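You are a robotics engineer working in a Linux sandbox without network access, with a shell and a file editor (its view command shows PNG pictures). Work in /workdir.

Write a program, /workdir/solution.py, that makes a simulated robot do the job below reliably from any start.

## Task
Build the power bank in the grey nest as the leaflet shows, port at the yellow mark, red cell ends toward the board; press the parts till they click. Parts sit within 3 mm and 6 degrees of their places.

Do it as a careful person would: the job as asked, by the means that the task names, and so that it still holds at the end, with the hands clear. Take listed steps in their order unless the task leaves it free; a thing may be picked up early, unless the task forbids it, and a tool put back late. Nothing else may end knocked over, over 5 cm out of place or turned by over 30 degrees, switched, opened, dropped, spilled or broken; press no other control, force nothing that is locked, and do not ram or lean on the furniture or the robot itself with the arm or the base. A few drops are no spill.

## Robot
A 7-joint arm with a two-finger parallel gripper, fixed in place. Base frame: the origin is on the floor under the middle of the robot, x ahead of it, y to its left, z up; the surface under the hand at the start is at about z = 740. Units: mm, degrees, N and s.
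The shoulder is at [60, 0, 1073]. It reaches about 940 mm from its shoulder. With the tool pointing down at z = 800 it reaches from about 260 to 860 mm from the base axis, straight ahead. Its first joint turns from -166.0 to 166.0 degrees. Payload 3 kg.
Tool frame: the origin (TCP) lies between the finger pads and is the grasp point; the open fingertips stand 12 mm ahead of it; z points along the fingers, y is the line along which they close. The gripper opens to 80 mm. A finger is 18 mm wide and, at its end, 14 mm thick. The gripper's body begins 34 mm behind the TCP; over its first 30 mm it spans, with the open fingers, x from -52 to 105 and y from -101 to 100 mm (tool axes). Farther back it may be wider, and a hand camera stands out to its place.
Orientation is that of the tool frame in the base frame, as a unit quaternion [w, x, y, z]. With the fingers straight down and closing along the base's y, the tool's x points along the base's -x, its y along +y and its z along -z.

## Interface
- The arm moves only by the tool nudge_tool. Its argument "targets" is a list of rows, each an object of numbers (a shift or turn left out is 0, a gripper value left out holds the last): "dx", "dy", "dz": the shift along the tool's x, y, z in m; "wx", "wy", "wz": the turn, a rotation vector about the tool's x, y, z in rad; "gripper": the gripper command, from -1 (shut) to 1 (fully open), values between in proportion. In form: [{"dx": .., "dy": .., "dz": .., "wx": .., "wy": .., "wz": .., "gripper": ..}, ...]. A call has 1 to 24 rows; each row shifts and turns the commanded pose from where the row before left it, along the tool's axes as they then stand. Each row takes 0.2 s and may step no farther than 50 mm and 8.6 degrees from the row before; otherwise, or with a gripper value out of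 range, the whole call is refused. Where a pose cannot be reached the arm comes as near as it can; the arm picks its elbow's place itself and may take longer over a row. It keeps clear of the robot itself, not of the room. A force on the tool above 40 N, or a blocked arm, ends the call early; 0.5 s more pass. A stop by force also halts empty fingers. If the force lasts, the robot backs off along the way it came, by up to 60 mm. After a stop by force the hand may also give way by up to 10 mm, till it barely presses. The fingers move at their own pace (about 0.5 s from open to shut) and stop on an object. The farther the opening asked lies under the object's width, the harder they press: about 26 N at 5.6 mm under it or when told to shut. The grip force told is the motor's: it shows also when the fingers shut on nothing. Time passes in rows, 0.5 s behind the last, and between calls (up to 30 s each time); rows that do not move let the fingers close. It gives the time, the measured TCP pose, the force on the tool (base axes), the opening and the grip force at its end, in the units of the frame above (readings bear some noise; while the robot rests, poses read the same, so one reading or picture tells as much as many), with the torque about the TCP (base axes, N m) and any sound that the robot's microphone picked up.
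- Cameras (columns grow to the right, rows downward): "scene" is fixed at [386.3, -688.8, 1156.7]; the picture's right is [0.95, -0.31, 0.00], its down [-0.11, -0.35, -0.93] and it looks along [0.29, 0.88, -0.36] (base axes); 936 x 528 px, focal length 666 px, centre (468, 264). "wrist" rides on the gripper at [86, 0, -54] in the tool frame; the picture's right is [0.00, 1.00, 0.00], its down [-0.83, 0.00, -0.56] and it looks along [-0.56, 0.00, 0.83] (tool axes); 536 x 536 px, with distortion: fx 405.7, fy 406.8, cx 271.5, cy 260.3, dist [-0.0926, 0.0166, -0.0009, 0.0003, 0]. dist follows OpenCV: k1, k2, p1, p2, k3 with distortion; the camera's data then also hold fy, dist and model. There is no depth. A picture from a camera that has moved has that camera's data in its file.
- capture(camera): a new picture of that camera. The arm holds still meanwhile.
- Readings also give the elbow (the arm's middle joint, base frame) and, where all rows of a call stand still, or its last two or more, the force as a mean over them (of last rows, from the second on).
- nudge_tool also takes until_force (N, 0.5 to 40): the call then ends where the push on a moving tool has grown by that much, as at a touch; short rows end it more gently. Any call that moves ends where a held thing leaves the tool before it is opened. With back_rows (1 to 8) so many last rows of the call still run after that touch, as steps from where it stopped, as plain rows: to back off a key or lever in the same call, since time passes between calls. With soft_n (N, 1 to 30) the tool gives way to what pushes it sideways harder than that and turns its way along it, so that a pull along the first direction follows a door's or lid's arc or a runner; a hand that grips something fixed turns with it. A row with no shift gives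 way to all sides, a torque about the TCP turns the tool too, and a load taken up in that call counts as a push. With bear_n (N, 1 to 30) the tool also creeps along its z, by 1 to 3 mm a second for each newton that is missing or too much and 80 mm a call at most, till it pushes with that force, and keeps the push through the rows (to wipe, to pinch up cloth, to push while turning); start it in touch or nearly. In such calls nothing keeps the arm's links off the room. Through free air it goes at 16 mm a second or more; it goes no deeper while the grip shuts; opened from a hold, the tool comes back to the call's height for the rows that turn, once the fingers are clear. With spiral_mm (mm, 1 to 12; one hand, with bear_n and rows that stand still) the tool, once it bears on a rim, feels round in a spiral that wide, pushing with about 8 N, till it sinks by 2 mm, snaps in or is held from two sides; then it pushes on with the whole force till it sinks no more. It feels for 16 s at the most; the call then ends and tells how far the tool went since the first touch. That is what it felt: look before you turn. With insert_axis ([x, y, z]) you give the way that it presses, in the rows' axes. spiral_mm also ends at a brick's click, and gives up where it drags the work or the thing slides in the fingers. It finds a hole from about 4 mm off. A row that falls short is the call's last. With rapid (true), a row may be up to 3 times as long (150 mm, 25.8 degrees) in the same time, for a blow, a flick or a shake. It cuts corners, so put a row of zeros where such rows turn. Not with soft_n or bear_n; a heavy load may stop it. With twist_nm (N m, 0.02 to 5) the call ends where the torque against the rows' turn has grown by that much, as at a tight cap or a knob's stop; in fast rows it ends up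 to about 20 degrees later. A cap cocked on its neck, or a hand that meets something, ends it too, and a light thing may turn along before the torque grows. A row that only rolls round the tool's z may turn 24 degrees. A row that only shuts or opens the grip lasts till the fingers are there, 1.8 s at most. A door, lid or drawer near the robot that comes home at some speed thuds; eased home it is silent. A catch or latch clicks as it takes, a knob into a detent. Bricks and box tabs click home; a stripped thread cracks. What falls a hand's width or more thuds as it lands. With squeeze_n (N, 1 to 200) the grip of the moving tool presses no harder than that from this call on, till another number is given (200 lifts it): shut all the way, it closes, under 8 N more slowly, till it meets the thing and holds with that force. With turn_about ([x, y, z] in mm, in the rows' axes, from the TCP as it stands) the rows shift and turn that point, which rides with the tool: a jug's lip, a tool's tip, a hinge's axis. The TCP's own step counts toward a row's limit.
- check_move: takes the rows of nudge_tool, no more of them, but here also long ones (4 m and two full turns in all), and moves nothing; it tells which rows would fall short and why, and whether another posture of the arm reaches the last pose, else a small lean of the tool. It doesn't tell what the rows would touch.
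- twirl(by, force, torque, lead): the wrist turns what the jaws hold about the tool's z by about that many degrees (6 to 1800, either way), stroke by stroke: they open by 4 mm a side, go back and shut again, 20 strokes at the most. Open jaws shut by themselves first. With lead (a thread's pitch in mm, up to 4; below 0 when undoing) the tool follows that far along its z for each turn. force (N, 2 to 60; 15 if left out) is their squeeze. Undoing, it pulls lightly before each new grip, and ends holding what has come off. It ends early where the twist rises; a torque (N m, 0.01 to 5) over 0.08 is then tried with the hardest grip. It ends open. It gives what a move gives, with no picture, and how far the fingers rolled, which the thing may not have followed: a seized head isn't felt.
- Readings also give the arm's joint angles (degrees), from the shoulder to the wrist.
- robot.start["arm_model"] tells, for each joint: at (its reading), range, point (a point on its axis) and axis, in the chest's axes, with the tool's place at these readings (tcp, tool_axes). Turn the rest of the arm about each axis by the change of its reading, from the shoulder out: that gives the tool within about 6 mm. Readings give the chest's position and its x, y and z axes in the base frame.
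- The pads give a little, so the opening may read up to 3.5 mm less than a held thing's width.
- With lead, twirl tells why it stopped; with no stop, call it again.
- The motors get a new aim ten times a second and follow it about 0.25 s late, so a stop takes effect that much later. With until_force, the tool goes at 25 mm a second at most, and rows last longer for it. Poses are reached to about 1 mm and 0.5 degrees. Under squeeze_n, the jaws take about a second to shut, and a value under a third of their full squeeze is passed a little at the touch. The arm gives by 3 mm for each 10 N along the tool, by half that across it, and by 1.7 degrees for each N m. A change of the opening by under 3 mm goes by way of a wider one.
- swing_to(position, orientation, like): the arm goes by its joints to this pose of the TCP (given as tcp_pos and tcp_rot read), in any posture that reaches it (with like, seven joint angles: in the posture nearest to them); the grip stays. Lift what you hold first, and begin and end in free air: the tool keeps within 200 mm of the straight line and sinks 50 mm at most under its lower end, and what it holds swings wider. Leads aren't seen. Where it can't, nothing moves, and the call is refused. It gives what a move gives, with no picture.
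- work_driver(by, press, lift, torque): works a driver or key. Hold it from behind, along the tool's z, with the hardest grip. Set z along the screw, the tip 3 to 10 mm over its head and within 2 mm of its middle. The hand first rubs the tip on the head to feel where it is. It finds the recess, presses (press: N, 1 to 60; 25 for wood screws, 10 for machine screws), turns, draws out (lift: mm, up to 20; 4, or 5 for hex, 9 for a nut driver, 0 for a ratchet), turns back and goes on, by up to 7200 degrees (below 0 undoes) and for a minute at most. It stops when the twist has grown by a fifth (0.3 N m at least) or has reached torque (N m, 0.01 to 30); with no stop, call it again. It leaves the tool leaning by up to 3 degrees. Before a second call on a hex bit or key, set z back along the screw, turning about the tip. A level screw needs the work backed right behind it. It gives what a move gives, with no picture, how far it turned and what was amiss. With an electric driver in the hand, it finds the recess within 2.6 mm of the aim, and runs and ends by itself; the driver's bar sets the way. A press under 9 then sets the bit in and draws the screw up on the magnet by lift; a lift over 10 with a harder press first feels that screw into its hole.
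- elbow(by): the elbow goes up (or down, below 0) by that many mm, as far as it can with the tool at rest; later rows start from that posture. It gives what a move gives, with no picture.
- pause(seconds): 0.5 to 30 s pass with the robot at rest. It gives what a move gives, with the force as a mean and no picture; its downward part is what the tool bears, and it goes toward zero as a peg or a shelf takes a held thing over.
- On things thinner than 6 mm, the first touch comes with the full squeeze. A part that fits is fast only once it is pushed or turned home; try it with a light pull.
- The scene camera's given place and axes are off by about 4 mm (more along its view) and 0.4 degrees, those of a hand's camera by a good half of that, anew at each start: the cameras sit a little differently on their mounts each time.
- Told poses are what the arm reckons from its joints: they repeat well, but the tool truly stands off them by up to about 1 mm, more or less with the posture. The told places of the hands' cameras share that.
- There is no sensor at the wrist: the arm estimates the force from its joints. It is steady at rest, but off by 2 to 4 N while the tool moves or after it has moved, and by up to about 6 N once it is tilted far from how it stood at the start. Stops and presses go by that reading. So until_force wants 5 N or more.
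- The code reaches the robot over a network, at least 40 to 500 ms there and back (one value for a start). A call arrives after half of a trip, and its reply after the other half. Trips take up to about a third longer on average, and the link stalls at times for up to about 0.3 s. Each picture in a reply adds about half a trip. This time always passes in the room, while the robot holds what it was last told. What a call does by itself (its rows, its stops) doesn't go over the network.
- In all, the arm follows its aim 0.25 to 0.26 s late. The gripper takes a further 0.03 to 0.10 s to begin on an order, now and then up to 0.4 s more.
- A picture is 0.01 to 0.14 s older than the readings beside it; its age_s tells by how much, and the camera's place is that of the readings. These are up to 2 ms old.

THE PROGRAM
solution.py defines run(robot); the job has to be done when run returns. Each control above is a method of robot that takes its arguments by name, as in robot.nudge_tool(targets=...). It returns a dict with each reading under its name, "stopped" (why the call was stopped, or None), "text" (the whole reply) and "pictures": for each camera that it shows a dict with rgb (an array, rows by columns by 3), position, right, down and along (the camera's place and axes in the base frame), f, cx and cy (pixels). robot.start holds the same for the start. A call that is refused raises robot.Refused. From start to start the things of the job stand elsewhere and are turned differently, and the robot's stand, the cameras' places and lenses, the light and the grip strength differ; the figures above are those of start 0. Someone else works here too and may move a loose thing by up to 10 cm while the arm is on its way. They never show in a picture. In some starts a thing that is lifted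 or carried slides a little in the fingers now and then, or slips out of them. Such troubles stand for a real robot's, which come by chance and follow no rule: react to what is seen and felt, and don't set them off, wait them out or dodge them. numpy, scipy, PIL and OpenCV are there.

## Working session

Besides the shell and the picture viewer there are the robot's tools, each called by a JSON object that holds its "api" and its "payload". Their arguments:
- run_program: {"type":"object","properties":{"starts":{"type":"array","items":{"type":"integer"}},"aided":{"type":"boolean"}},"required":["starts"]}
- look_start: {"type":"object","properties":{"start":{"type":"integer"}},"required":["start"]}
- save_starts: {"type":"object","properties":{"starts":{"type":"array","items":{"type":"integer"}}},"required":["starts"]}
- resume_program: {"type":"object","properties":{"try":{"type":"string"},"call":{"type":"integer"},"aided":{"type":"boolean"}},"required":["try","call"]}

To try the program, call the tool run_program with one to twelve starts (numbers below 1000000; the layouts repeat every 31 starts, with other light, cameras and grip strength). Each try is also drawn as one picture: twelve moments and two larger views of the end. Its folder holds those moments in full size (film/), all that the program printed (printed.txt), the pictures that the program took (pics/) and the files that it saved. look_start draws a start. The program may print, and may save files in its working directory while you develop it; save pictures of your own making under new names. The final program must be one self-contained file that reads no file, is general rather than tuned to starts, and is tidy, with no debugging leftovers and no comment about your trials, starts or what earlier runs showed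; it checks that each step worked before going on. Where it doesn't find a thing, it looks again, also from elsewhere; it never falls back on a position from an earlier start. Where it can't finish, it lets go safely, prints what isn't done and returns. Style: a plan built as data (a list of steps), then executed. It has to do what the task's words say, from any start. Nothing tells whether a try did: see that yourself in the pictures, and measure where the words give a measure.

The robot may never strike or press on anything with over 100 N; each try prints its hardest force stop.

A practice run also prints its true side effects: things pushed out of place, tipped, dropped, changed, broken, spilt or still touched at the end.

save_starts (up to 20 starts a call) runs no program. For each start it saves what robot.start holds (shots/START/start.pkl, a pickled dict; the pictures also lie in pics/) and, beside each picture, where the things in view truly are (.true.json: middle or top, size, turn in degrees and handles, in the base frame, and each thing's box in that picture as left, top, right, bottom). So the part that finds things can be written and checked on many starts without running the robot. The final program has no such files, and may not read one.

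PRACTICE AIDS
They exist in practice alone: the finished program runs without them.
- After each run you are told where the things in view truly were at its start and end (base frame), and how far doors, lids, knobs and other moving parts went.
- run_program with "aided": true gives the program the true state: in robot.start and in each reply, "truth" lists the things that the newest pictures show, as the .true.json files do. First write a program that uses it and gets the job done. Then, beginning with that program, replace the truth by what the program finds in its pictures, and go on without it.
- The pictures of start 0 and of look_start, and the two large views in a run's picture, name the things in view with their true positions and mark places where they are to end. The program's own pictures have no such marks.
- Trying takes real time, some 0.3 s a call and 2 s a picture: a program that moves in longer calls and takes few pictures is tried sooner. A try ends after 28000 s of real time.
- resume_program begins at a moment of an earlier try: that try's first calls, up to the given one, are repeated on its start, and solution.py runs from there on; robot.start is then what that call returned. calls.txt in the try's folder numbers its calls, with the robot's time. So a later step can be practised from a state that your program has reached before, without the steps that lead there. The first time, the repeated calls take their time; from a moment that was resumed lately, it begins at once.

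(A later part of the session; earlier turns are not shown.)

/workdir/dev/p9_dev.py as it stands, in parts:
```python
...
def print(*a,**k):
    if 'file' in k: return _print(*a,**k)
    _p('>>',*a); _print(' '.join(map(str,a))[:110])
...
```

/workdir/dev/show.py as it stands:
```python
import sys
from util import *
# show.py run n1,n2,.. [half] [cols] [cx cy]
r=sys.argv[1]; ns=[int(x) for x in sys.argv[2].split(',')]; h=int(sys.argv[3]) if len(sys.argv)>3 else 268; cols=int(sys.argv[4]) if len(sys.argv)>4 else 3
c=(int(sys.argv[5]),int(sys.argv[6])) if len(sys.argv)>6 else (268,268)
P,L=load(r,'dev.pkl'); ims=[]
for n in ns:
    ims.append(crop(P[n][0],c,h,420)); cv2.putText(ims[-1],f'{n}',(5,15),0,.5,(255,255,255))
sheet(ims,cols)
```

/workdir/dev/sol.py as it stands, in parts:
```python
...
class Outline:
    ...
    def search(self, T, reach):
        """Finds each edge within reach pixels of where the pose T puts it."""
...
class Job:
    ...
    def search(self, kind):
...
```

{"api": "run_program", "payload": {"starts": [18,33,35,40,47,59], "aided": true}}

```text
start 18: the program ran to its end; ended at 179 s after 81 calls; force stops 0; side effects: none; picture: runs/025_start18/film.png
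truly, at the start (base frame, mm): lower shell middle [590.0, 22.0, 749.0], turned -22.0 degrees; circuit board middle [674.0, -99.0, 746.0], turned 109.0 degrees; battery cell middle [642.0, 228.0, 750.0], turned 20.0 degrees; battery cell middle [839.0, 219.0, 750.0], turned 70.0 degrees; display module middle [795.0, -26.0, 747.0], turned -127.0 degrees; upper shell middle [486.0, -155.0, 749.0], turned -137.0 degrees; push button middle [761.0, -278.0, 747.0], turned 61.0 degrees
truly, at the end (base frame, mm): lower shell middle [671.0, 55.0, 758.0], turned -90.0 degrees; circuit board middle [674.0, -99.0, 746.0], turned 109.0 degrees; battery cell middle [642.0, 228.0, 750.0], turned 20.0 degrees; battery cell middle [839.0, 219.0, 750.0], turned 70.0 degrees; display module middle [795.0, -26.0, 747.0], turned -127.0 degrees; upper shell middle [486.0, -155.0, 749.0], turned -137.0 degrees; push button middle [761.0, -278.0, 747.0], turned 61.0 degrees; small parts holder middle [690.0, -210.0, 744.0], turned -90.0 degrees; cell rest middle [805.0, 310.0, 743.0], turned -90.0 degrees; power bank leaflet middle [1015.0, -1.0, 873.0], turned -88.0 degrees
lower shell into the nest: let go on purpose
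lower shell into the nest: let go on purpose
Stopped: there is no free spot for the lower shell. Not done: lower shell into the nest, first cell, second ce

start 33: the program ran to its end; ended at 800 s after 454 calls; force stops 0; side effects: none; picture: runs/025_start33/film.png
truly, at the start (base frame, mm): lower shell middle [542.0, 151.0, 749.0], turned 167.0 degrees; circuit board middle [575.0, -55.0, 746.0], turned -39.0 degrees; battery cell middle [711.0, 224.0, 752.0], turned -132.0 degrees; battery cell middle [823.0, 371.0, 750.0], turned 165.0 degrees; display module middle [765.0, -7.0, 747.0], turned -143.0 degrees; upper shell middle [700.0, -138.0, 749.0], turned -168.0 degrees; push button middle [532.0, -187.0, 747.0], turned 28.0 degrees
truly, at the end (base frame, mm): lower shell middle [681.0, 40.0, 759.0], turned -90.0 degrees; circuit board middle [680.0, 0.0, 762.0], turned -90.0 degrees; battery cell middle [693.0, 55.0, 763.0], turned -90.0 degrees; battery cell middle [668.0, 55.0, 763.0], turned -90.0 degrees; display module middle [743.0, 19.0, 747.0], turned 40.0 degrees; upper shell middle [700.0, -138.0, 749.0], turned -168.0 degrees; push button middle [532.0, -187.0, 747.0], turned 28.0 degrees; power bank leaflet middle [942.0, 105.0, 873.0], turned -86.0 degrees; cell rest middle [745.0, 272.0, 743.0], turned -118.0 degrees; small parts holder middle [640.0, -260.0, 744.0], turned -90.0 degrees
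lower shell into the nest: let go on purpose
lower shell into the nest: let go on purpose
lower shell into the nest: stopped in row 12: the held thing left the tool; the commanded pose is now the meas
first cell: let go on purpose
circuit board: let go on purpose
circuit board: the board is no longer where it was
circuit board: let go on purpose
circuit board: the board had to be slid out of a tight spot
circuit board: let go on purpose
circuit board: let go on purpose
display module: let go on purpose
display module: let go on purpose
display module: let go on purpose
Stopped: the display lies where the hand cannot get at it. Not done: display module, upper shell, push button.

start 35: the program ran to its end; ended at 535 s after 317 calls; force stops 0; side effects: none; picture: runs/025_start35/film.png
truly, at the start (base frame, mm): lower shell middle [659.0, 407.0, 749.0], turned -92.0 degrees; circuit board middle [559.0, -76.0, 746.0], turned 170.0 degrees; battery cell middle [767.0, 378.0, 754.0], turned -61.0 degrees; battery cell middle [863.0, 283.0, 750.0], turned -130.0 degrees; display module middle [557.0, 164.0, 747.0], turned -86.0 degrees; upper shell middle [514.0, 55.0, 749.0], turned -110.0 degrees; push button middle [653.0, 72.0, 747.0], turned -73.0 degrees
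truly, at the end (base frame, mm): lower shell middle [729.0, 190.0, 759.0], turned -90.0 degrees; circuit board middle [667.0, 63.0, 744.0], turned 35.0 degrees; battery cell middle [742.0, 205.0, 763.0], turned -89.0 degrees; battery cell middle [717.0, 205.0, 763.0], turned -90.0 degrees; display module middle [557.0, 164.0, 747.0], turned -86.0 degrees; upper shell middle [514.0, 55.0, 749.0], turned -110.0 degrees; push button middle [635.0, 70.0, 746.0], turned -66.0 degrees
lower shell into the nest: let go on purpose
lower shell into the nest: let go on purpose
first cell: let go on purpose
first cell: stopped in row 6: the held thing left the tool; the commanded pose is now the measured one
circuit board: let go on purpose
circuit board: let go on purpose
circuit board: let go on purpose
circuit board: let go on purpose
Stopped: no loose board was found. Not done: circuit board, display module, upper shell, push button.

start 40: the program ran to its end; ended at 1126 s after 578 calls; force stops 0; side effects: none; picture: runs/025_start40/film.png
truly, at the start (base frame, mm): lower shell middle [494.0, -136.0, 749.0], turned 108.0 degrees; circuit board middle [592.0, -279.0, 746.0], turned 5.0 degrees; battery cell middle [815.0, 165.0, 750.0], turned 175.0 degrees; battery cell middle [752.0, 13.0, 754.0], turned -78.0 degrees; display module middle [594.0, -366.0, 747.0], turned -66.0 degrees; upper shell middle [769.0, -278.0, 749.0], turned -125.0 degrees; push button middle [865.0, -346.0, 747.0], turned -171.0 degrees; cell rest middle [729.0, 8.0, 743.0], turned -78.0 degrees
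truly, at the end (base frame, mm): lower shell middle [679.0, -160.0, 759.0], turned -90.0 degrees; circuit board middle [679.0, -200.0, 762.0], turned -90.0 degrees; battery cell middle [667.0, -145.0, 763.0], turned -90.0 degrees; battery cell middle [692.0, -145.0, 763.0], turned -90.0 degrees; display module middle [679.0, -192.0, 766.0], turned 90.0 degrees; upper shell middle [769.0, -278.0, 749.0], turned -125.0 degrees; push button middle [865.0, -346.0, 747.0], turned -171.0 degrees
lower shell into the nest: let go on purpose
lower shell into the nest: let go on purpose
first cell: let go on purpose
circuit board: let go on purpose
circuit board: let go on purpose
circuit board: let go on purpose
circuit board: let go on purpose
display module: let go on purpose
display module: stopped in row 4: the force on the tool changed by as much as was asked; the commanded pose no
display module: stopped in row 4: the force on the tool changed by as much as was asked; the commanded pose no
display module: stopped in row 5: the force on the tool changed by as much as was asked; the commanded pose no
display module: let go on purpose
display module: let go on purpose
Stopped: no loose upper shell was found. Not done: upper shell, push button.

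start 47: the program ran to its end; ended at 511 s after 278 calls; force stops 0; side effects: none; picture: runs/025_start47/film.png
truly, at the start (base frame, mm): lower shell middle [545.0, 207.0, 749.0], turned -100.0 degrees; circuit board middle [571.0, 62.0, 746.0], turned -163.0 degrees; battery cell middle [676.0, 393.0, 754.0], turned -122.0 degrees; battery cell middle [714.0, 369.0, 754.0], turned -122.0 degrees; display module middle [528.0, -195.0, 747.0], turned -134.0 degrees; upper shell middle [780.0, -81.0, 749.0], turned -127.0 degrees; push button middle [615.0, 184.0, 747.0], turned 112.0 degrees; small parts holder middle [640.0, -160.0, 744.0], turned -90.0 degrees
truly, at the end (base frame, mm): lower shell middle [574.0, 187.0, 749.0], turned -115.0 degrees; circuit board middle [571.0, 62.0, 746.0], turned -163.0 degrees; battery cell middle [676.0, 393.0, 754.0], turned -122.0 degrees; battery cell middle [714.0, 369.0, 754.0], turned -122.0 degrees; display module middle [528.0, -195.0, 747.0], turned -134.0 degrees; upper shell middle [780.0, -81.0, 749.0], turned -127.0 degrees; push button middle [610.0, 154.0, 745.0], turned -34.0 degrees; cell rest middle [695.0, 381.0, 743.0], turned -122.0 degrees; small parts holder middle [640.0, -160.0, 744.0], turned -90.0 degrees
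lower shell into the nest: let go on purpose
lower shell into the nest: stopped in row 4: the force on the tool changed by as much as was asked; the comman
lower shell into the nest: stopped in row 4: the force on the tool changed by as much as was asked; the comman
lower shell into the nest: stopped in row 3: the force on the tool changed by as much as was asked; the comman
lower shell into the nest: stopped in row 4: the force on the tool changed by as much as was asked; the comman
lower shell into the nest: stopped in row 3: the force on the tool changed by as much as was asked; the comman
lower shell into the nest: stopped in row 3: the force on the tool changed by as much as was asked; the comman
lower shell into the nest: stopped in row 4: the force on the tool changed by as much as was asked; the comman
lower shell into the nest: stopped in row 4: the force on the tool changed by as much as was asked; the comman
lower shell into the nest: stopped in row 4: the force on the tool changed by as much as was asked; the comman
lower shell into the nest: stopped in row 4: the force on the tool changed by as much as was asked; the comman
lower shell into the nest: stopped in row 3: the force on the tool changed by as much as was asked; the comman
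lower shell into the nest: stopped in row 3: the force on the tool changed by as much as was asked; the comman
lower shell into the nest: stopped in row 4: the force on the tool changed by as much as was asked; the comman
lower shell into the nest: stopped in row 4: the force on the tool changed by as much as was asked; the comman
lower shell into the nest: stopped in row 4: the force on the tool changed by as much as was asked; the comman
lower shell into the nest: stopped in row 4: the force on the tool changed by as much as was asked; the comman
lower shell into the nest: stopped in row 4: the force on the tool changed by as much as was asked; the comman
lower shell into the nest: stopped in row 3: the force on the tool changed by as much as was asked; the comman
lower shell into the nest: stopped in row 4: the force on the tool changed by as much as was asked; the comman
Stopped: the lower shell would not go in. Not done: lower shell into the nest, first cell, second cell, circui

start 59: the program ran to its end; ended at 1671 s after 831 calls; force stops 0; side effects: none; picture: runs/025_start59/film.png
truly, at the start (base frame, mm): lower shell middle [592.0, 322.0, 749.0], turned -141.0 degrees; circuit board middle [769.0, -8.0, 746.0], turned 25.0 degrees; battery cell middle [712.0, 307.0, 750.0], turned -58.0 degrees; battery cell middle [804.0, 199.0, 750.0], turned 97.0 degrees; display module middle [549.0, 54.0, 747.0], turned -44.0 degrees; upper shell middle [789.0, -193.0, 749.0], turned -17.0 degrees; push button middle [588.0, -45.0, 747.0], turned -113.0 degrees
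truly, at the end (base frame, mm): lower shell middle [681.0, 139.0, 759.0], turned -90.0 degrees; display module middle [681.0, 107.0, 766.0], turned -91.0 degrees; upper shell middle [681.0, 139.0, 769.0], turned -90.0 degrees; push button middle [664.0, 108.0, 776.0], turned 10.0 degrees; small parts holder middle [640.0, -160.0, 744.0], turned -90.0 degrees; cell rest middle [755.0, 360.0, 743.0], turned -90.0 degrees; power bank leaflet middle [966.0, 132.0, 873.0], turned -85.0 degrees
lower shell into the nest: let go on purpose
lower shell into the nest: let go on purpose
first cell: let go on purpose
first cell: stopped in row 2: the held thing left the tool; the commanded pose is now the measured one
circuit board: let go on purpose
circuit board: let go on purpose
circuit board: let go on purpose
circuit board: let go on purpose
display module: let go on purpose
display module: let go on purpose
display module: let go on purpose
upper shell: let go on purpose
upper shell: let go on purpose
push button: let go on purpose
push button: let go on purpose
push button: stopped in row 17: the held thing left the tool; the commanded pose is now the measured one
push button: let go on purpose
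push button: the fingers did not close properly on the button
```

```bash
cd /workdir/runs; for s in 18 33 35 40 47 59; do echo "== $s"; grep -h "INSPECT" -B0 025_start$s/log.txt | python3 -c "
import sys,re
out=[]
for l in sys.stdin:
    k=l[8:l.index(' [')]; m=re.search(r'tilt ([\d.]+)\', (\w+)',l); tr=re.findall(r\"\('([a-z ]+)', \[.*?\], [-\d.]+, (\d+)\)\",l)
    key={'lower shell':'lower s','upper shell':'upper s','cell':'battery','board':'circuit','display':'display','button':'push bu'}[k]
    t=[b for a,b in tr if a==key]
    out.append(f\"{k[:3]}:{m[1] if m else None}{'' if not m or m[2]=='True' else '~'}/{','.join(t)}\")
print(' '.join(out[:70]))"; done; echo; tail -32 025_start18/log.txt | cut -c1-220
```

```text
== 18
== 33
== 35
== 40
== 47
== 59

  PIC 23 dbias [ 0.57 -0.59 -0.24]
  t141.2 travel n3 at [654.3, 50.2, 857.6] err [0.7, -0.4, 0.3, -0.1, 0.3, 0.3] F [-0.5, 0.8, 1.9] op 80.0  J [37, 31, -33, 116, 25, 40, -17]
  PIC 24 dbias [-0.37  0.24 -0.36]
  t144.7 travel n7 at [662.1, 34.2, 857.7] err [-0.2, 0.3, 0.5, -0.2, -0.2, -0.1] F [0.0, 0.0, 2.2] op 80.0  J [28, 29, -25, 115, 19, 39, -59]
  PIC 25 dbias [0.05 0.17 0.04]
    locate lower shell pics [24, 25] mid [669.0, 54.0, 766.0] n 24 flat True q 0.27 merit 641 [673.0, 53.6, 755.5] [672.95, 53.57, 746.69] yaw -89.79 tilt 0.1
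    locate lower shell pics [24, 25] mid [669.0, 54.0, 766.0] n 239 flat False q 0.84 merit 2674 [670.9, 53.5, 758.7] [674.09, 53.53, 750.49] yaw -89.88 tilt 21.4
    locate upper shell pics [24, 25] mid [669.0, 54.0, 766.0] n 24 flat True q 0.31 merit 791 [670.9, 53.8, 760.0] [671.17, 53.77, 748.82] yaw 90.14 tilt 1.4
    locate upper shell pics [24, 25] mid [669.0, 54.0, 766.0] n 241 flat False q 0.65 merit 1830 [671.4, 53.6, 757.3] [675.59, 53.59, 746.9] yaw -89.94 tilt 21.8
INSPECT lower shell [678.  53. 750.] ([670.9, 53.5, 758.7], '[674.09, 53.53, 750.49] yaw -89.88 tilt 21.4', False) truth [('lower s', [671.0, 54.0, 758.0], -90.0, 21)]
  t157.6 travel n8 at [664.6, 53.4, 813.0] err [0.1, -0.1, -0.1, 0.1, 0.2, -0.2] F [1.5, -1.2, 2.7] op 65.1  J [18, 31, -11, 123, 16, 14, -96]
  PIC 26 dbias [ 0.09 -0.21  0.01]
    fit measure lower shell pic 26 q 0.97 d [-0.0, -0.47, -0.0, 0.11, 0.34, 0.09] -> [674.03, 53.09, 750.47] yaw -89.79 tilt 21.1
  t161.9 pick n4 at [665.4, 52.7, 780.5] err [-0.2, -0.4, -0.8, 0.1, -0.2, 0.1] F [-0.8, 0.4, 2.8] op 65.1 {'until_force': 10}
  PIC 27 dbias [-0.16  0.28  0.48]
    fit measure lower shell pic 27 q 0.94 d [-0.18, -0.36, 0.07, 0.08, 0.26, 0.05] -> [673.87, 53.18, 750.55] yaw -89.83 tilt 21.2
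    fit measure lower shell pic 27 q 0.97 d [-0.08, 0.07, 0.01, 0.01, -0.05, 0.01] -> [673.8, 53.25, 750.56] yaw -89.82 tilt 21.2
  t164.8 pick n2 at [668.9, 53.5, 766.1] err [-0.1, 0.3, 0.4, 0.1, -0.2, 0.2] F [-0.6, -1.0, 2.7] op 65.1 {'until_force': 10}
  PIC 28 dbias [-0.01  0.09 -0.02]
    fit measure lower shell pic 28 q 0.95 d [-0.17, -0.35, 0.02, 0.11, 0.25, 0.06] -> [673.88, 53.2, 750.5] yaw -89.82 tilt 21.2
    fit measure lower shell pic 28 q 0.96 d [-0.01, -0.01, -0.01, -0.0, -0.04, 0.0] -> [673.88, 53.18, 750.49] yaw -89.82 tilt 21.2
  t167.5 pick n0 at [669.0, 53.4, 766.2] err [] F [0.3, -0.4, 2.7] op 53.0 
  PIC 29 dbias [-0.02  0.16 -0.23]
    fit pick lower shell pic 29 q 0.95 d [-0.64, 0.35, -0.06, 7.7, -0.26, 0.17] -> [673.53, 53.72, 750.32] yaw -89.91 tilt 20.9
  t170.2 pick n3 at [669.2, 53.3, 780.6] err [0.2, -0.2, -0.4, -0.0, -0.1, -0.0] F [0.1, -1.9, 0.3] op 53.0 
PICKED lower shell lean [ -0.2 -13.2] turn 85 stretch 491 grip 53 (0, 0, 9) 5
>> Stopped: there is no free spot for the lower shell. Not done: lower shell into the nest, first cell, second cell, circuit board, display module, upper shell, push button.
  !! None stopped in row 5: the force on the tool changed by as much as was asked; the commanded pose now lies on the row's line, as far along as the tool got
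  t172.2 stand_clear n6 at [669.1, 54.4, 766.0] err [-0.1, 1.1, 14.0, -0.0, 0.0, 0.2] F [-1.2, -2.1, 3.0] op 53.0 {'until_force': 8}
  t174.1 stand_clear n0 at [668.9, 53.4, 766.0] err [] F [-1.1, -0.9, 1.9] op 61.1 
  t176.5 stand_clear n4 at [668.9, 53.0, 806.0] err [0.0, -0.4, 0.0, -0.0, -0.0, 0.0] F [-0.1, -1.3, 0.4] op 61.1 
  t178.8 stand_clear n4 at [589.5, 46.7, 885.9] err [0.3, 0.6, -0.1, -0.0, -0.0, -0.0] F [0.5, -0.9, 1.2] op 80.0 Traceback (most recent call last):
  File "<string>", line 5, in <module>
    k=l[8:l.index(' [')]; m=re.search(r'tilt ([\d.]+)\', (\w+)',l); tr=re.findall(r"\('([a-z ]+)', \[.*?\], [-\d.]+, (\d+)\)",l)
          ~~~~~~~^^^^^^
ValueError: substring not found
Traceback (most recent call last):
  File "<string>", line 5, in <module>
    k=l[8:l.index(' [')]; m=re.search(r'tilt ([\d.]+)\', (\w+)',l); tr=re.findall(r"\('([a-z ]+)', \[.*?\], [-\d.]+, (\d+)\)",l)
          ~~~~~~~^^^^^^
ValueError: substring not found
Traceback (most recent call last):
  File "<string>", line 5, in <module>
    k=l[8:l.index(' [')]; m=re.search(r'tilt ([\d.]+)\', (\w+)',l); tr=re.findall(r"\('([a-z ]+)', \[.*?\], [-\d.]+, (\d+)\)",l)
          ~~~~~~~^^^^^^
ValueError: substring not found
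Traceback (most recent call last):
  File "<string>", line 5, in <module>
    k=l[8:l.index(' [')]; m=re.search(r'tilt ([\d.]+)\', (\w+)',l); tr=re.findall(r"\('([a-z ]+)', \[.*?\], [-\d.]+, (\d+)\)",l)
          ~~~~~~~^^^^^^
ValueError: substring not found
Traceback (most recent call last):
  File "<string>", line 5, in <module>
    k=l[8:l.index(' [')]; m=re.search(r'tilt ([\d.]+)\', (\w+)',l); tr=re.findall(r"\('([a-z ]+)', \[.*?\], [-\d.]+, (\d+)\)",l)
          ~~~~~~~^^^^^^
ValueError: substring not found
Traceback (most recent call last):
  File "<string>", line 5, in <module>
    k=l[8:l.index(' [')]; m=re.search(r'tilt ([\d.]+)\', (\w+)',l); tr=re.findall(r"\('([a-z ]+)', \[.*?\], [-\d.]+, (\d+)\)",l)
          ~~~~~~~^^^^^^
ValueError: substring not found
```

```bash
cd /workdir/runs; grep -n "INSPECT display" 025_start33/log.txt | tail -1 | cut -c1-420; echo; grep -n "INSPECT board" 025_start35/log.txt | tail -4 | cut -c1-330;  grep -n "locate board" 025_start35/log.txt | tail -2 | cut -c1-200; echo; grep -n "DONE display" -A22 025_start40/log.txt | cut -c1-200; grep -A9 SURVEY 025_start40/log.txt | cut -c1-100; echo; grep -n "INSPECT" 025_start47/log.txt | sed -n 2p | cut -c1-400; grep -n "stopped in row" -B6 025_start47/log.txt | sed -n 1,10p | cut -c1-200
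```

```text
737:INSPECT display [740.  20. 750.] ([742.5, 20.9, 747.0], '[742.49, 20.86, 754.05] yaw 40.32 tilt 179.6', True) truth [('display', [743.0, 19.0, 747.0], 40.0, 180)]

447:INSPECT board [666.  62. 750.] None truth [('circuit', [667.0, 63.0, 744.0], 35.0, 173), ('push bu', [635.0, 70.0, 746.0], -66.0, 72)]
456:INSPECT board [666.  61. 750.] None truth [('circuit', [667.0, 63.0, 744.0], 35.0, 173), ('push bu', [635.0, 70.0, 746.0], -66.0, 72)]
489:INSPECT board [ 461. -628.  750.] None truth []
492:INSPECT board [ 441. -675.  750.] None truth []
454:    locate board pics [97, 98] mid [665.0, 61.0, 751.0] n 24 flat True q 0.17 merit 57 [668.9, 62.8, 752.2] [668.76, 62.72, 746.1] yaw 31.74 tilt 0.2
455:    locate board pics [97, 98] mid [665.0, 61.0, 751.0] n 396 flat False q 0.27 merit 97 [667.5, 61.3, 755.9] [666.91, 61.83, 749.92] yaw 34.95 tilt 7.2

846:DONE display module clicks 3 cpu 155
847-  t1045.5 travel n16 at [720.5, -305.7, 859.3] err [0.5, -0.0, 1.0, -0.1, 0.2, 0.2] F [-0.2, -1.3, 0.1] op 79.6  J [-27, 46, 2, 81, -2, 53, 1]
848-  PIC 181 dbias [ 0.37 -0.09 -0.4 ]
849-INSPECT upper shell [ 742. -316.  751.] None truth [('upper s', [769.0, -278.0, 749.0], -125.0, 0)]
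850-  t1048.0 travel n3 at [677.4, -285.3, 916.6] err [0.3, 0.5, -0.1, -0.1, -0.1, -0.2] F [-1.8, -1.7, 2.3] op 79.6  J [-27, 32, 3, 96, -2, 52, 2]
851-  PIC 182 dbias [-0.2   0.06 -0.05]
852-  t1052.5 travel n13 at [712.1, -381.0, 916.7] err [0.1, -0.1, 0.1, -0.2, 0.0, 0.1] F [0.7, -1.7, 2.1] op 79.6  J [-42, 49, 17, 70, -15, 64, -89]
853-  PIC 183 dbias [-0.24 -0.02  0.33]
854-  t1057.5 travel n16 at [409.2, -313.5, 1028.8] err [-0.2, 1.1, -1.2, 0.1, -0.2, 0.0] F [-0.5, -0.7, 1.9] op 79.6  J [-45, -4, 3, 128, 0, 68, 0]
855-  PIC 184 dbias [ 0.31 -0.3   0.15]
856-  t1060.6 travel n6 at [495.9, -176.7, 1029.5] err [0.0, -0.6, -0.5, -0.1, 0.1, -0.1] F [1.4, -1.2, 2.6] op 79.6  J [-34, -4, 12, 127, 1, 68, 0]
857-  PIC 185 dbias [-0.19  0.39 -0.19]
858-  t1063.7 travel n6 at [529.3, -16.4, 1029.8] err [-0.5, 0.2, -0.2, 0.0, -0.2, 0.0] F [-0.1, 0.2, 1.1] op 79.6  J [-24, -4, 21, 127, 2, 68, -1]
859-  PIC 186 dbias [0.18 0.26 0.15]
860-  t1066.7 travel n6 at [506.6, 145.1, 1029.5] err [-0.5, -0.0, -0.5, -0.4, 0.0, 0.1] F [0.3, -1.6, 0.2] op 79.6  J [-12, -4, 30, 127, 2, 69, -1]
861-  PIC 187 dbias [ 0.17 -0.48 -0.03]
862-  t1069.8 travel n6 at [431.3, 289.0, 1031.0] err [0.9, -0.2, 1.0, -0.1, 0.1, -0.2] F [-0.6, -0.7, 0.0] op 79.6  J [-7, -5, 45, 127, 4, 69, -3]
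863-  PIC 188 dbias [-0.29  0.11 -0.14]
864-  t1072.6 travel n5 at [328.6, 384.9, 1029.6] err [-1.0, 0.0, -0.4, 0.2, -0.0, -0.1] F [-0.1, -1.8, 0.6] op 79.6  J [2, -6, 52, 127, 5, 68, -4]
865-  PIC 189 dbias [ 0.13 -0.23  0.15]
866-  t1079.6 travel n22 at [503.2, -394.1, 961.4] err [4.6, 0.8, 1.4, 0.0, 0.0, 0.7] F [1.6, -1.6, 2.2] op 79.6  J [-45, 21, 4, 105, -2, 66, 1]
867-  PIC 190 dbias [-0.2   0.23 -0.22]
868-  t1082.9 travel n7 at [608.5, -221.7, 959.6] err [1.3, -0.5, -0.4, -0.1, 0.1, -0.5] F [0.4, 0.2, 3.1] op 79.6  J [-32, 21, 12, 105, -4, 66, 4]
SURVEY 
   upper shell [742.16, -315.91, 740.04] yaw -123.81 tilt 0.0 
   lower shell [493.65, -137.14, 740.99] yaw 108.17 tilt 0.0 
   upper shell [769.55, -279.33, 739.47] yaw -125.43 tilt 0.0 
   cell [755.66, 12.38, 750.19] yaw -77.33 tilt 0.0 
   cell [814.84, 164.11, 750.37] yaw 175.30 tilt 0.1 
   board [591.66, -280.38, 740.03] yaw 4.99 tilt 0.1 
   button [866.18, -348.24, 739.89] yaw -0.00 tilt 0.0 
   leaflet [('[861.71, -92.96, 740.0] yaw 3.10 tilt 0.0', array([  -6.5       , -210.89107747,    0.
  t42.1 travel n12 at [469.6, -129.8, 856.2] err [-0.7, -0.1, -0.9, 0.2, -0.0, -0.3] F [-1.5, -0.2, 

94:INSPECT lower shell [575. 186. 750.] ([575.1, 185.8, 748.8], '[575.14, 185.84, 739.91] yaw -115.08 tilt 0.0', True) truth [('lower s', [574.0, 187.0, 749.0], -115.0, 0), ('push bu', [610.0, 154.0, 746.0], -31.0, 72)]
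96-  PIC 19 dbias [ 0.01 -0.08  0.83]
97-    fit measure lower shell pic 19 q 0.95 d [0.02, 0.13, 0.03, -0.07, 0.04, 0.02] -> [575.16, 185.96, 739.94] yaw -115.06 tilt 0.1
98-  t90.8 pick n5 at [568.4, 172.7, 772.6] err [-0.4, 0.3, 0.6, -0.1, -0.1, 0.1] F [1.2, -0.5, -1.5] op 65.1 {'until_force': 10}
99-  PIC 20 dbias [-0.22  0.19 -0.33]
100-    fit measure lower shell pic 20 q 0.89 d [-0.19, 0.28, -0.25, 0.08, 0.13, 0.02] -> [574.93, 186.14, 739.66] yaw -115.06 tilt 0.2
101-    fit measure lower shell pic 20 q 0.96 d [-0.15, -0.06, 0.03, -0.12, -0.08, 0.02] -> [574.79, 186.06, 739.69] yaw -115.04 tilt 0.1
102:  !! None stopped in row 4: the force on the tool changed by as much as was asked; the commanded pose now lies on the row's line, as far along as the tool got
103-  t92.4 pick n3 at [569.7, 172.1, 765.2] err [1.1, -0.4, 9.6, -0.0, -0.5, -0.3] F [-0.4, -1.5, 0.4] op 64.7 {'until_force': 10}
104:>> lower shell into the nest: stopped in row 4: the force on the tool changed by as much as was asked; the commanded pose now lies on the row's line, as far along as the tool got
--
```

```bash
cd /workdir/dev; cat > insp.py <<'E'
import sys,re,glob
key={'lower shell':'lower s','upper shell':'upper s','cell':'battery','board':'circuit','display':'display','button':'push bu'}
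for d in sorted(glob.glob(f'/workdir/runs/{sys.argv[1]}*')):
    out=[]
    for l in open(d+'/log.txt'):
        if l.startswith('INSPECT'):
            k=l[8:l.index(' [')]; m=re.search(r'tilt ([\d.]+)\', (\w+)',l); tr=re.findall(r"\('([a-z ]+)', \[.*?\], [-\d.]+, (\d+)\)",l)
            t=[b for a,b in tr if a==key[k]]
            s=f"{round(float(m[1])) if m else None}{'' if not m or m[2]=='True' else '~'}/{','.join(t)}"
            if s not in('0/0','0/0,0') and not (k=='cell' and m): out.append(f"{k[:3]}:{s}")
        elif l.startswith('ASIDE'): out.append('A')
        elif l.startswith('INJECT'): out.append('!')
        elif l.startswith('>>') and 'purpose' not in l: out.append('<'+l.split(':',1)[1].strip()[:34]+'>')
        elif l.startswith('DONE'): out.append('|')
    print(d.split('/')[-1],' '.join(out[:80]))
E
python3 insp.py 025; cd ../runs; grep -n "display module: stopped" -B12 025_start40/log.txt | grep "INSPECT\|pick n" | cut -c1-330;  grep -n "INSPECT display" 025_start40/log.txt | sed -n 2,5p| cut -c1-420; grep -n "slid out" -B7 025_start33/log.txt | cut -c1-330
```

```text
025_start18 ! low:5~/5 ! low:21~/21 <there is no free spot for the lowe>
025_start33 ! low:5~/5 ! low:12~/12 <stopped in row 12: the held thing > | ! | A | ! <the board is no longer where it wa> ! <the board had to be slid out of a > ! ! A | ! dis:47~/47 A ! ! dis:180/180 <the display lies where the hand ca>
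025_start35 ! low:5~/5 ! low:10~/10 | ! <stopped in row 6: the held thing l> | | ! ! ! boa:22~/22 ! boa:None/173 boa:None/173 boa:None/ boa:None/ <no loose board was found. Not done>
025_start40 ! low:4~/5 ! low:10~/10 | ! | | ! ! A ! ! | ! dis:90/90 <stopped in row 4: the force on the> dis:90/90 <stopped in row 4: the force on the> dis:90/90 <stopped in row 5: the force on the> dis:90/90 A dis:49/47 A ! ! dis:90/90 A dis:50/47 A | upp:None/0 upp:None/0 <no loose upper shell was found. No>
025_start47 ! <stopped in row 4: the force on the> <stopped in row 4: the force on the> <stopped in row 3: the force on the> <stopped in row 4: the force on the> <stopped in row 3: the force on the> <stopped in row 3: the force on the> <stopped in row 4: the force on the> <stopped in row 4: the force on the> <stopped in row 4: the force on the> <stopped in row 4: the force on the> <stopped in row 3: the force on the> <stopped in row 3: the force on the> <stopped in row 4: the force on the> <stopped in row 4: the force on the> <stopped in row 4: the force on the> <stopped in row 4: the force on the> <stopped in row 4: the force on the> <stopped in row 3: the force on the> <stopped in row 4: the force on the> <the lower shell would not go in. N>
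025_start59 ! ! low:15~/15 | ! A <stopped in row 2: the held thing l> | | ! ! ! boa:14~/14 ! boa:6~/6 | ! ! dis:90/90 A dis:49/47 A ! | ! ! | but:5~/0 ! but:72/72 ! but:180/180 A but:72/72 A but:72/72 <stopped in row 17: the held thing > but:180/180 A but:72/72 ! but:180/180 <the fingers did not close properly> but:176~/180 A but:180/180 A but:72/72 A but:72/72 |
531-INSPECT display [ 630. -295.  750.] ([625.5, -294.4, 750.0], '[623.76, -301.13, 750.01] yaw 165.37 tilt 89.7', True) truth [('display', [626.0, -294.0, 750.0], -15.0, 90)]
535-  t641.7 pick n4 at [630.3, -274.1, 769.8] err [-0.2, -0.0, -0.5, 0.3, -0.1, 0.2] F [-0.3, 1.8, -0.6] op 27.9 {'until_force': 10}
540-  t643.8 pick n3 at [629.8, -281.3, 761.9] err [1.8, 2.8, 5.2, 0.4, -0.7, 0.5] F [-0.8, 1.4, 2.6] op 27.9 {'until_force': 10}
551-INSPECT display [ 631. -295.  750.] ([625.3, -294.1, 750.3], '[623.56, -300.9, 750.26] yaw 165.66 tilt 89.7', True) truth [('display', [626.0, -294.0, 750.0], -15.0, 90)]
555-  t670.7 pick n4 at [630.7, -273.9, 769.3] err [0.1, 0.0, -0.5, 0.0, 0.1, -0.1] F [-0.4, 2.2, 1.3] op 28.1 {'until_force': 10}
560-  t672.9 pick n2 at [629.7, -281.1, 761.3] err [1.6, 2.7, 4.1, 0.8, -0.6, 0.4] F [-0.4, 1.1, 1.1] op 28.1 {'until_force': 10}
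571-INSPECT display [ 631. -295.  750.] ([625.1, -294.3, 750.6], '[623.36, -301.12, 750.6] yaw 165.77 tilt 89.7', True) truth [('display', [626.0, -294.0, 750.0], -15.0, 90)]
575-  t699.6 pick n4 at [630.4, -273.7, 770.2] err [0.1, 0.1, -0.1, 0.1, 0.2, -0.0] F [0.1, 0.4, -2.0] op 27.7 {'until_force': 10}
580-  t701.9 pick n3 at [630.2, -281.1, 761.8] err [2.4, 2.7, 4.5, 0.6, -0.4, 0.2] F [-1.9, 0.0, 1.3] op 27.7 {'until_force': 10}
531:INSPECT display [ 630. -295.  750.] ([625.5, -294.4, 750.0], '[623.76, -301.13, 750.01] yaw 165.37 tilt 89.7', True) truth [('display', [626.0, -294.0, 750.0], -15.0, 90)]
551:INSPECT display [ 631. -295.  750.] ([625.3, -294.1, 750.3], '[623.56, -300.9, 750.26] yaw 165.66 tilt 89.7', True) truth [('display', [626.0, -294.0, 750.0], -15.0, 90)]
571:INSPECT display [ 631. -295.  750.] ([625.1, -294.3, 750.6], '[623.36, -301.12, 750.6] yaw 165.77 tilt 89.7', True) truth [('display', [626.0, -294.0, 750.0], -15.0, 90)]
591:INSPECT display [ 630. -295.  750.] ([625.1, -294.5, 750.7], '[623.41, -301.32, 750.7] yaw 165.67 tilt 89.7', True) truth [('display', [626.0, -294.0, 750.0], -15.0, 90)]
445-INSPECT board [615.  16. 750.] ([604.4, 12.3, 746.5], '[604.33, 12.4, 740.44] yaw -53.86 tilt 0.0', True) truth [('circuit', [605.0, 11.0, 746.0], -54.0, 0)]
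446-  t479.0 travel n7 at [604.4, 12.0, 784.4] err [0.0, -0.3, -0.2, -0.0, 0.2, 0.2] F [-0.2, 0.5, -0.4] op 0.0  J [35, 35, -31, 125, 36, 30, -25]
447-  !! None stopped in row 11: the force on the tool changed by as much as was asked; the commanded pose now lies on the row's line, as far along as the tool got
448-  t481.7 drag n10 at [604.0, 11.8, 761.4] err [-0.4, -0.5, 4.8, -0.0, 0.2, 0.2] F [-1.4, 1.9, 0.9] op 0.0 {'until_force': 6}
449-  t483.3 drag n0 at [604.8, 11.8, 761.6] err [] F [-2.8, 2.1, 8.2] op 0.0 {'bear_n': 8}
450-  t486.2 drag n9 at [579.7, -9.4, 761.3] err [1.7, 1.3, -0.3, 0.1, -0.2, -0.0] F [2.0, 1.2, 7.9] op 0.0 {'bear_n': 8}
451-  t488.2 drag n4 at [577.5, -10.6, 782.9] err [-2.2, -1.2, -3.4, 0.0, -0.0, 0.0] F [0.4, 0.9, -0.5] op 0.0 
452:>> circuit board: the board had to be slid out of a tight spot
```

```bash
cd /workdir/dev; python3 show.py 025_start35 95,96,97,98 75 4
```

```text
(no output)
```

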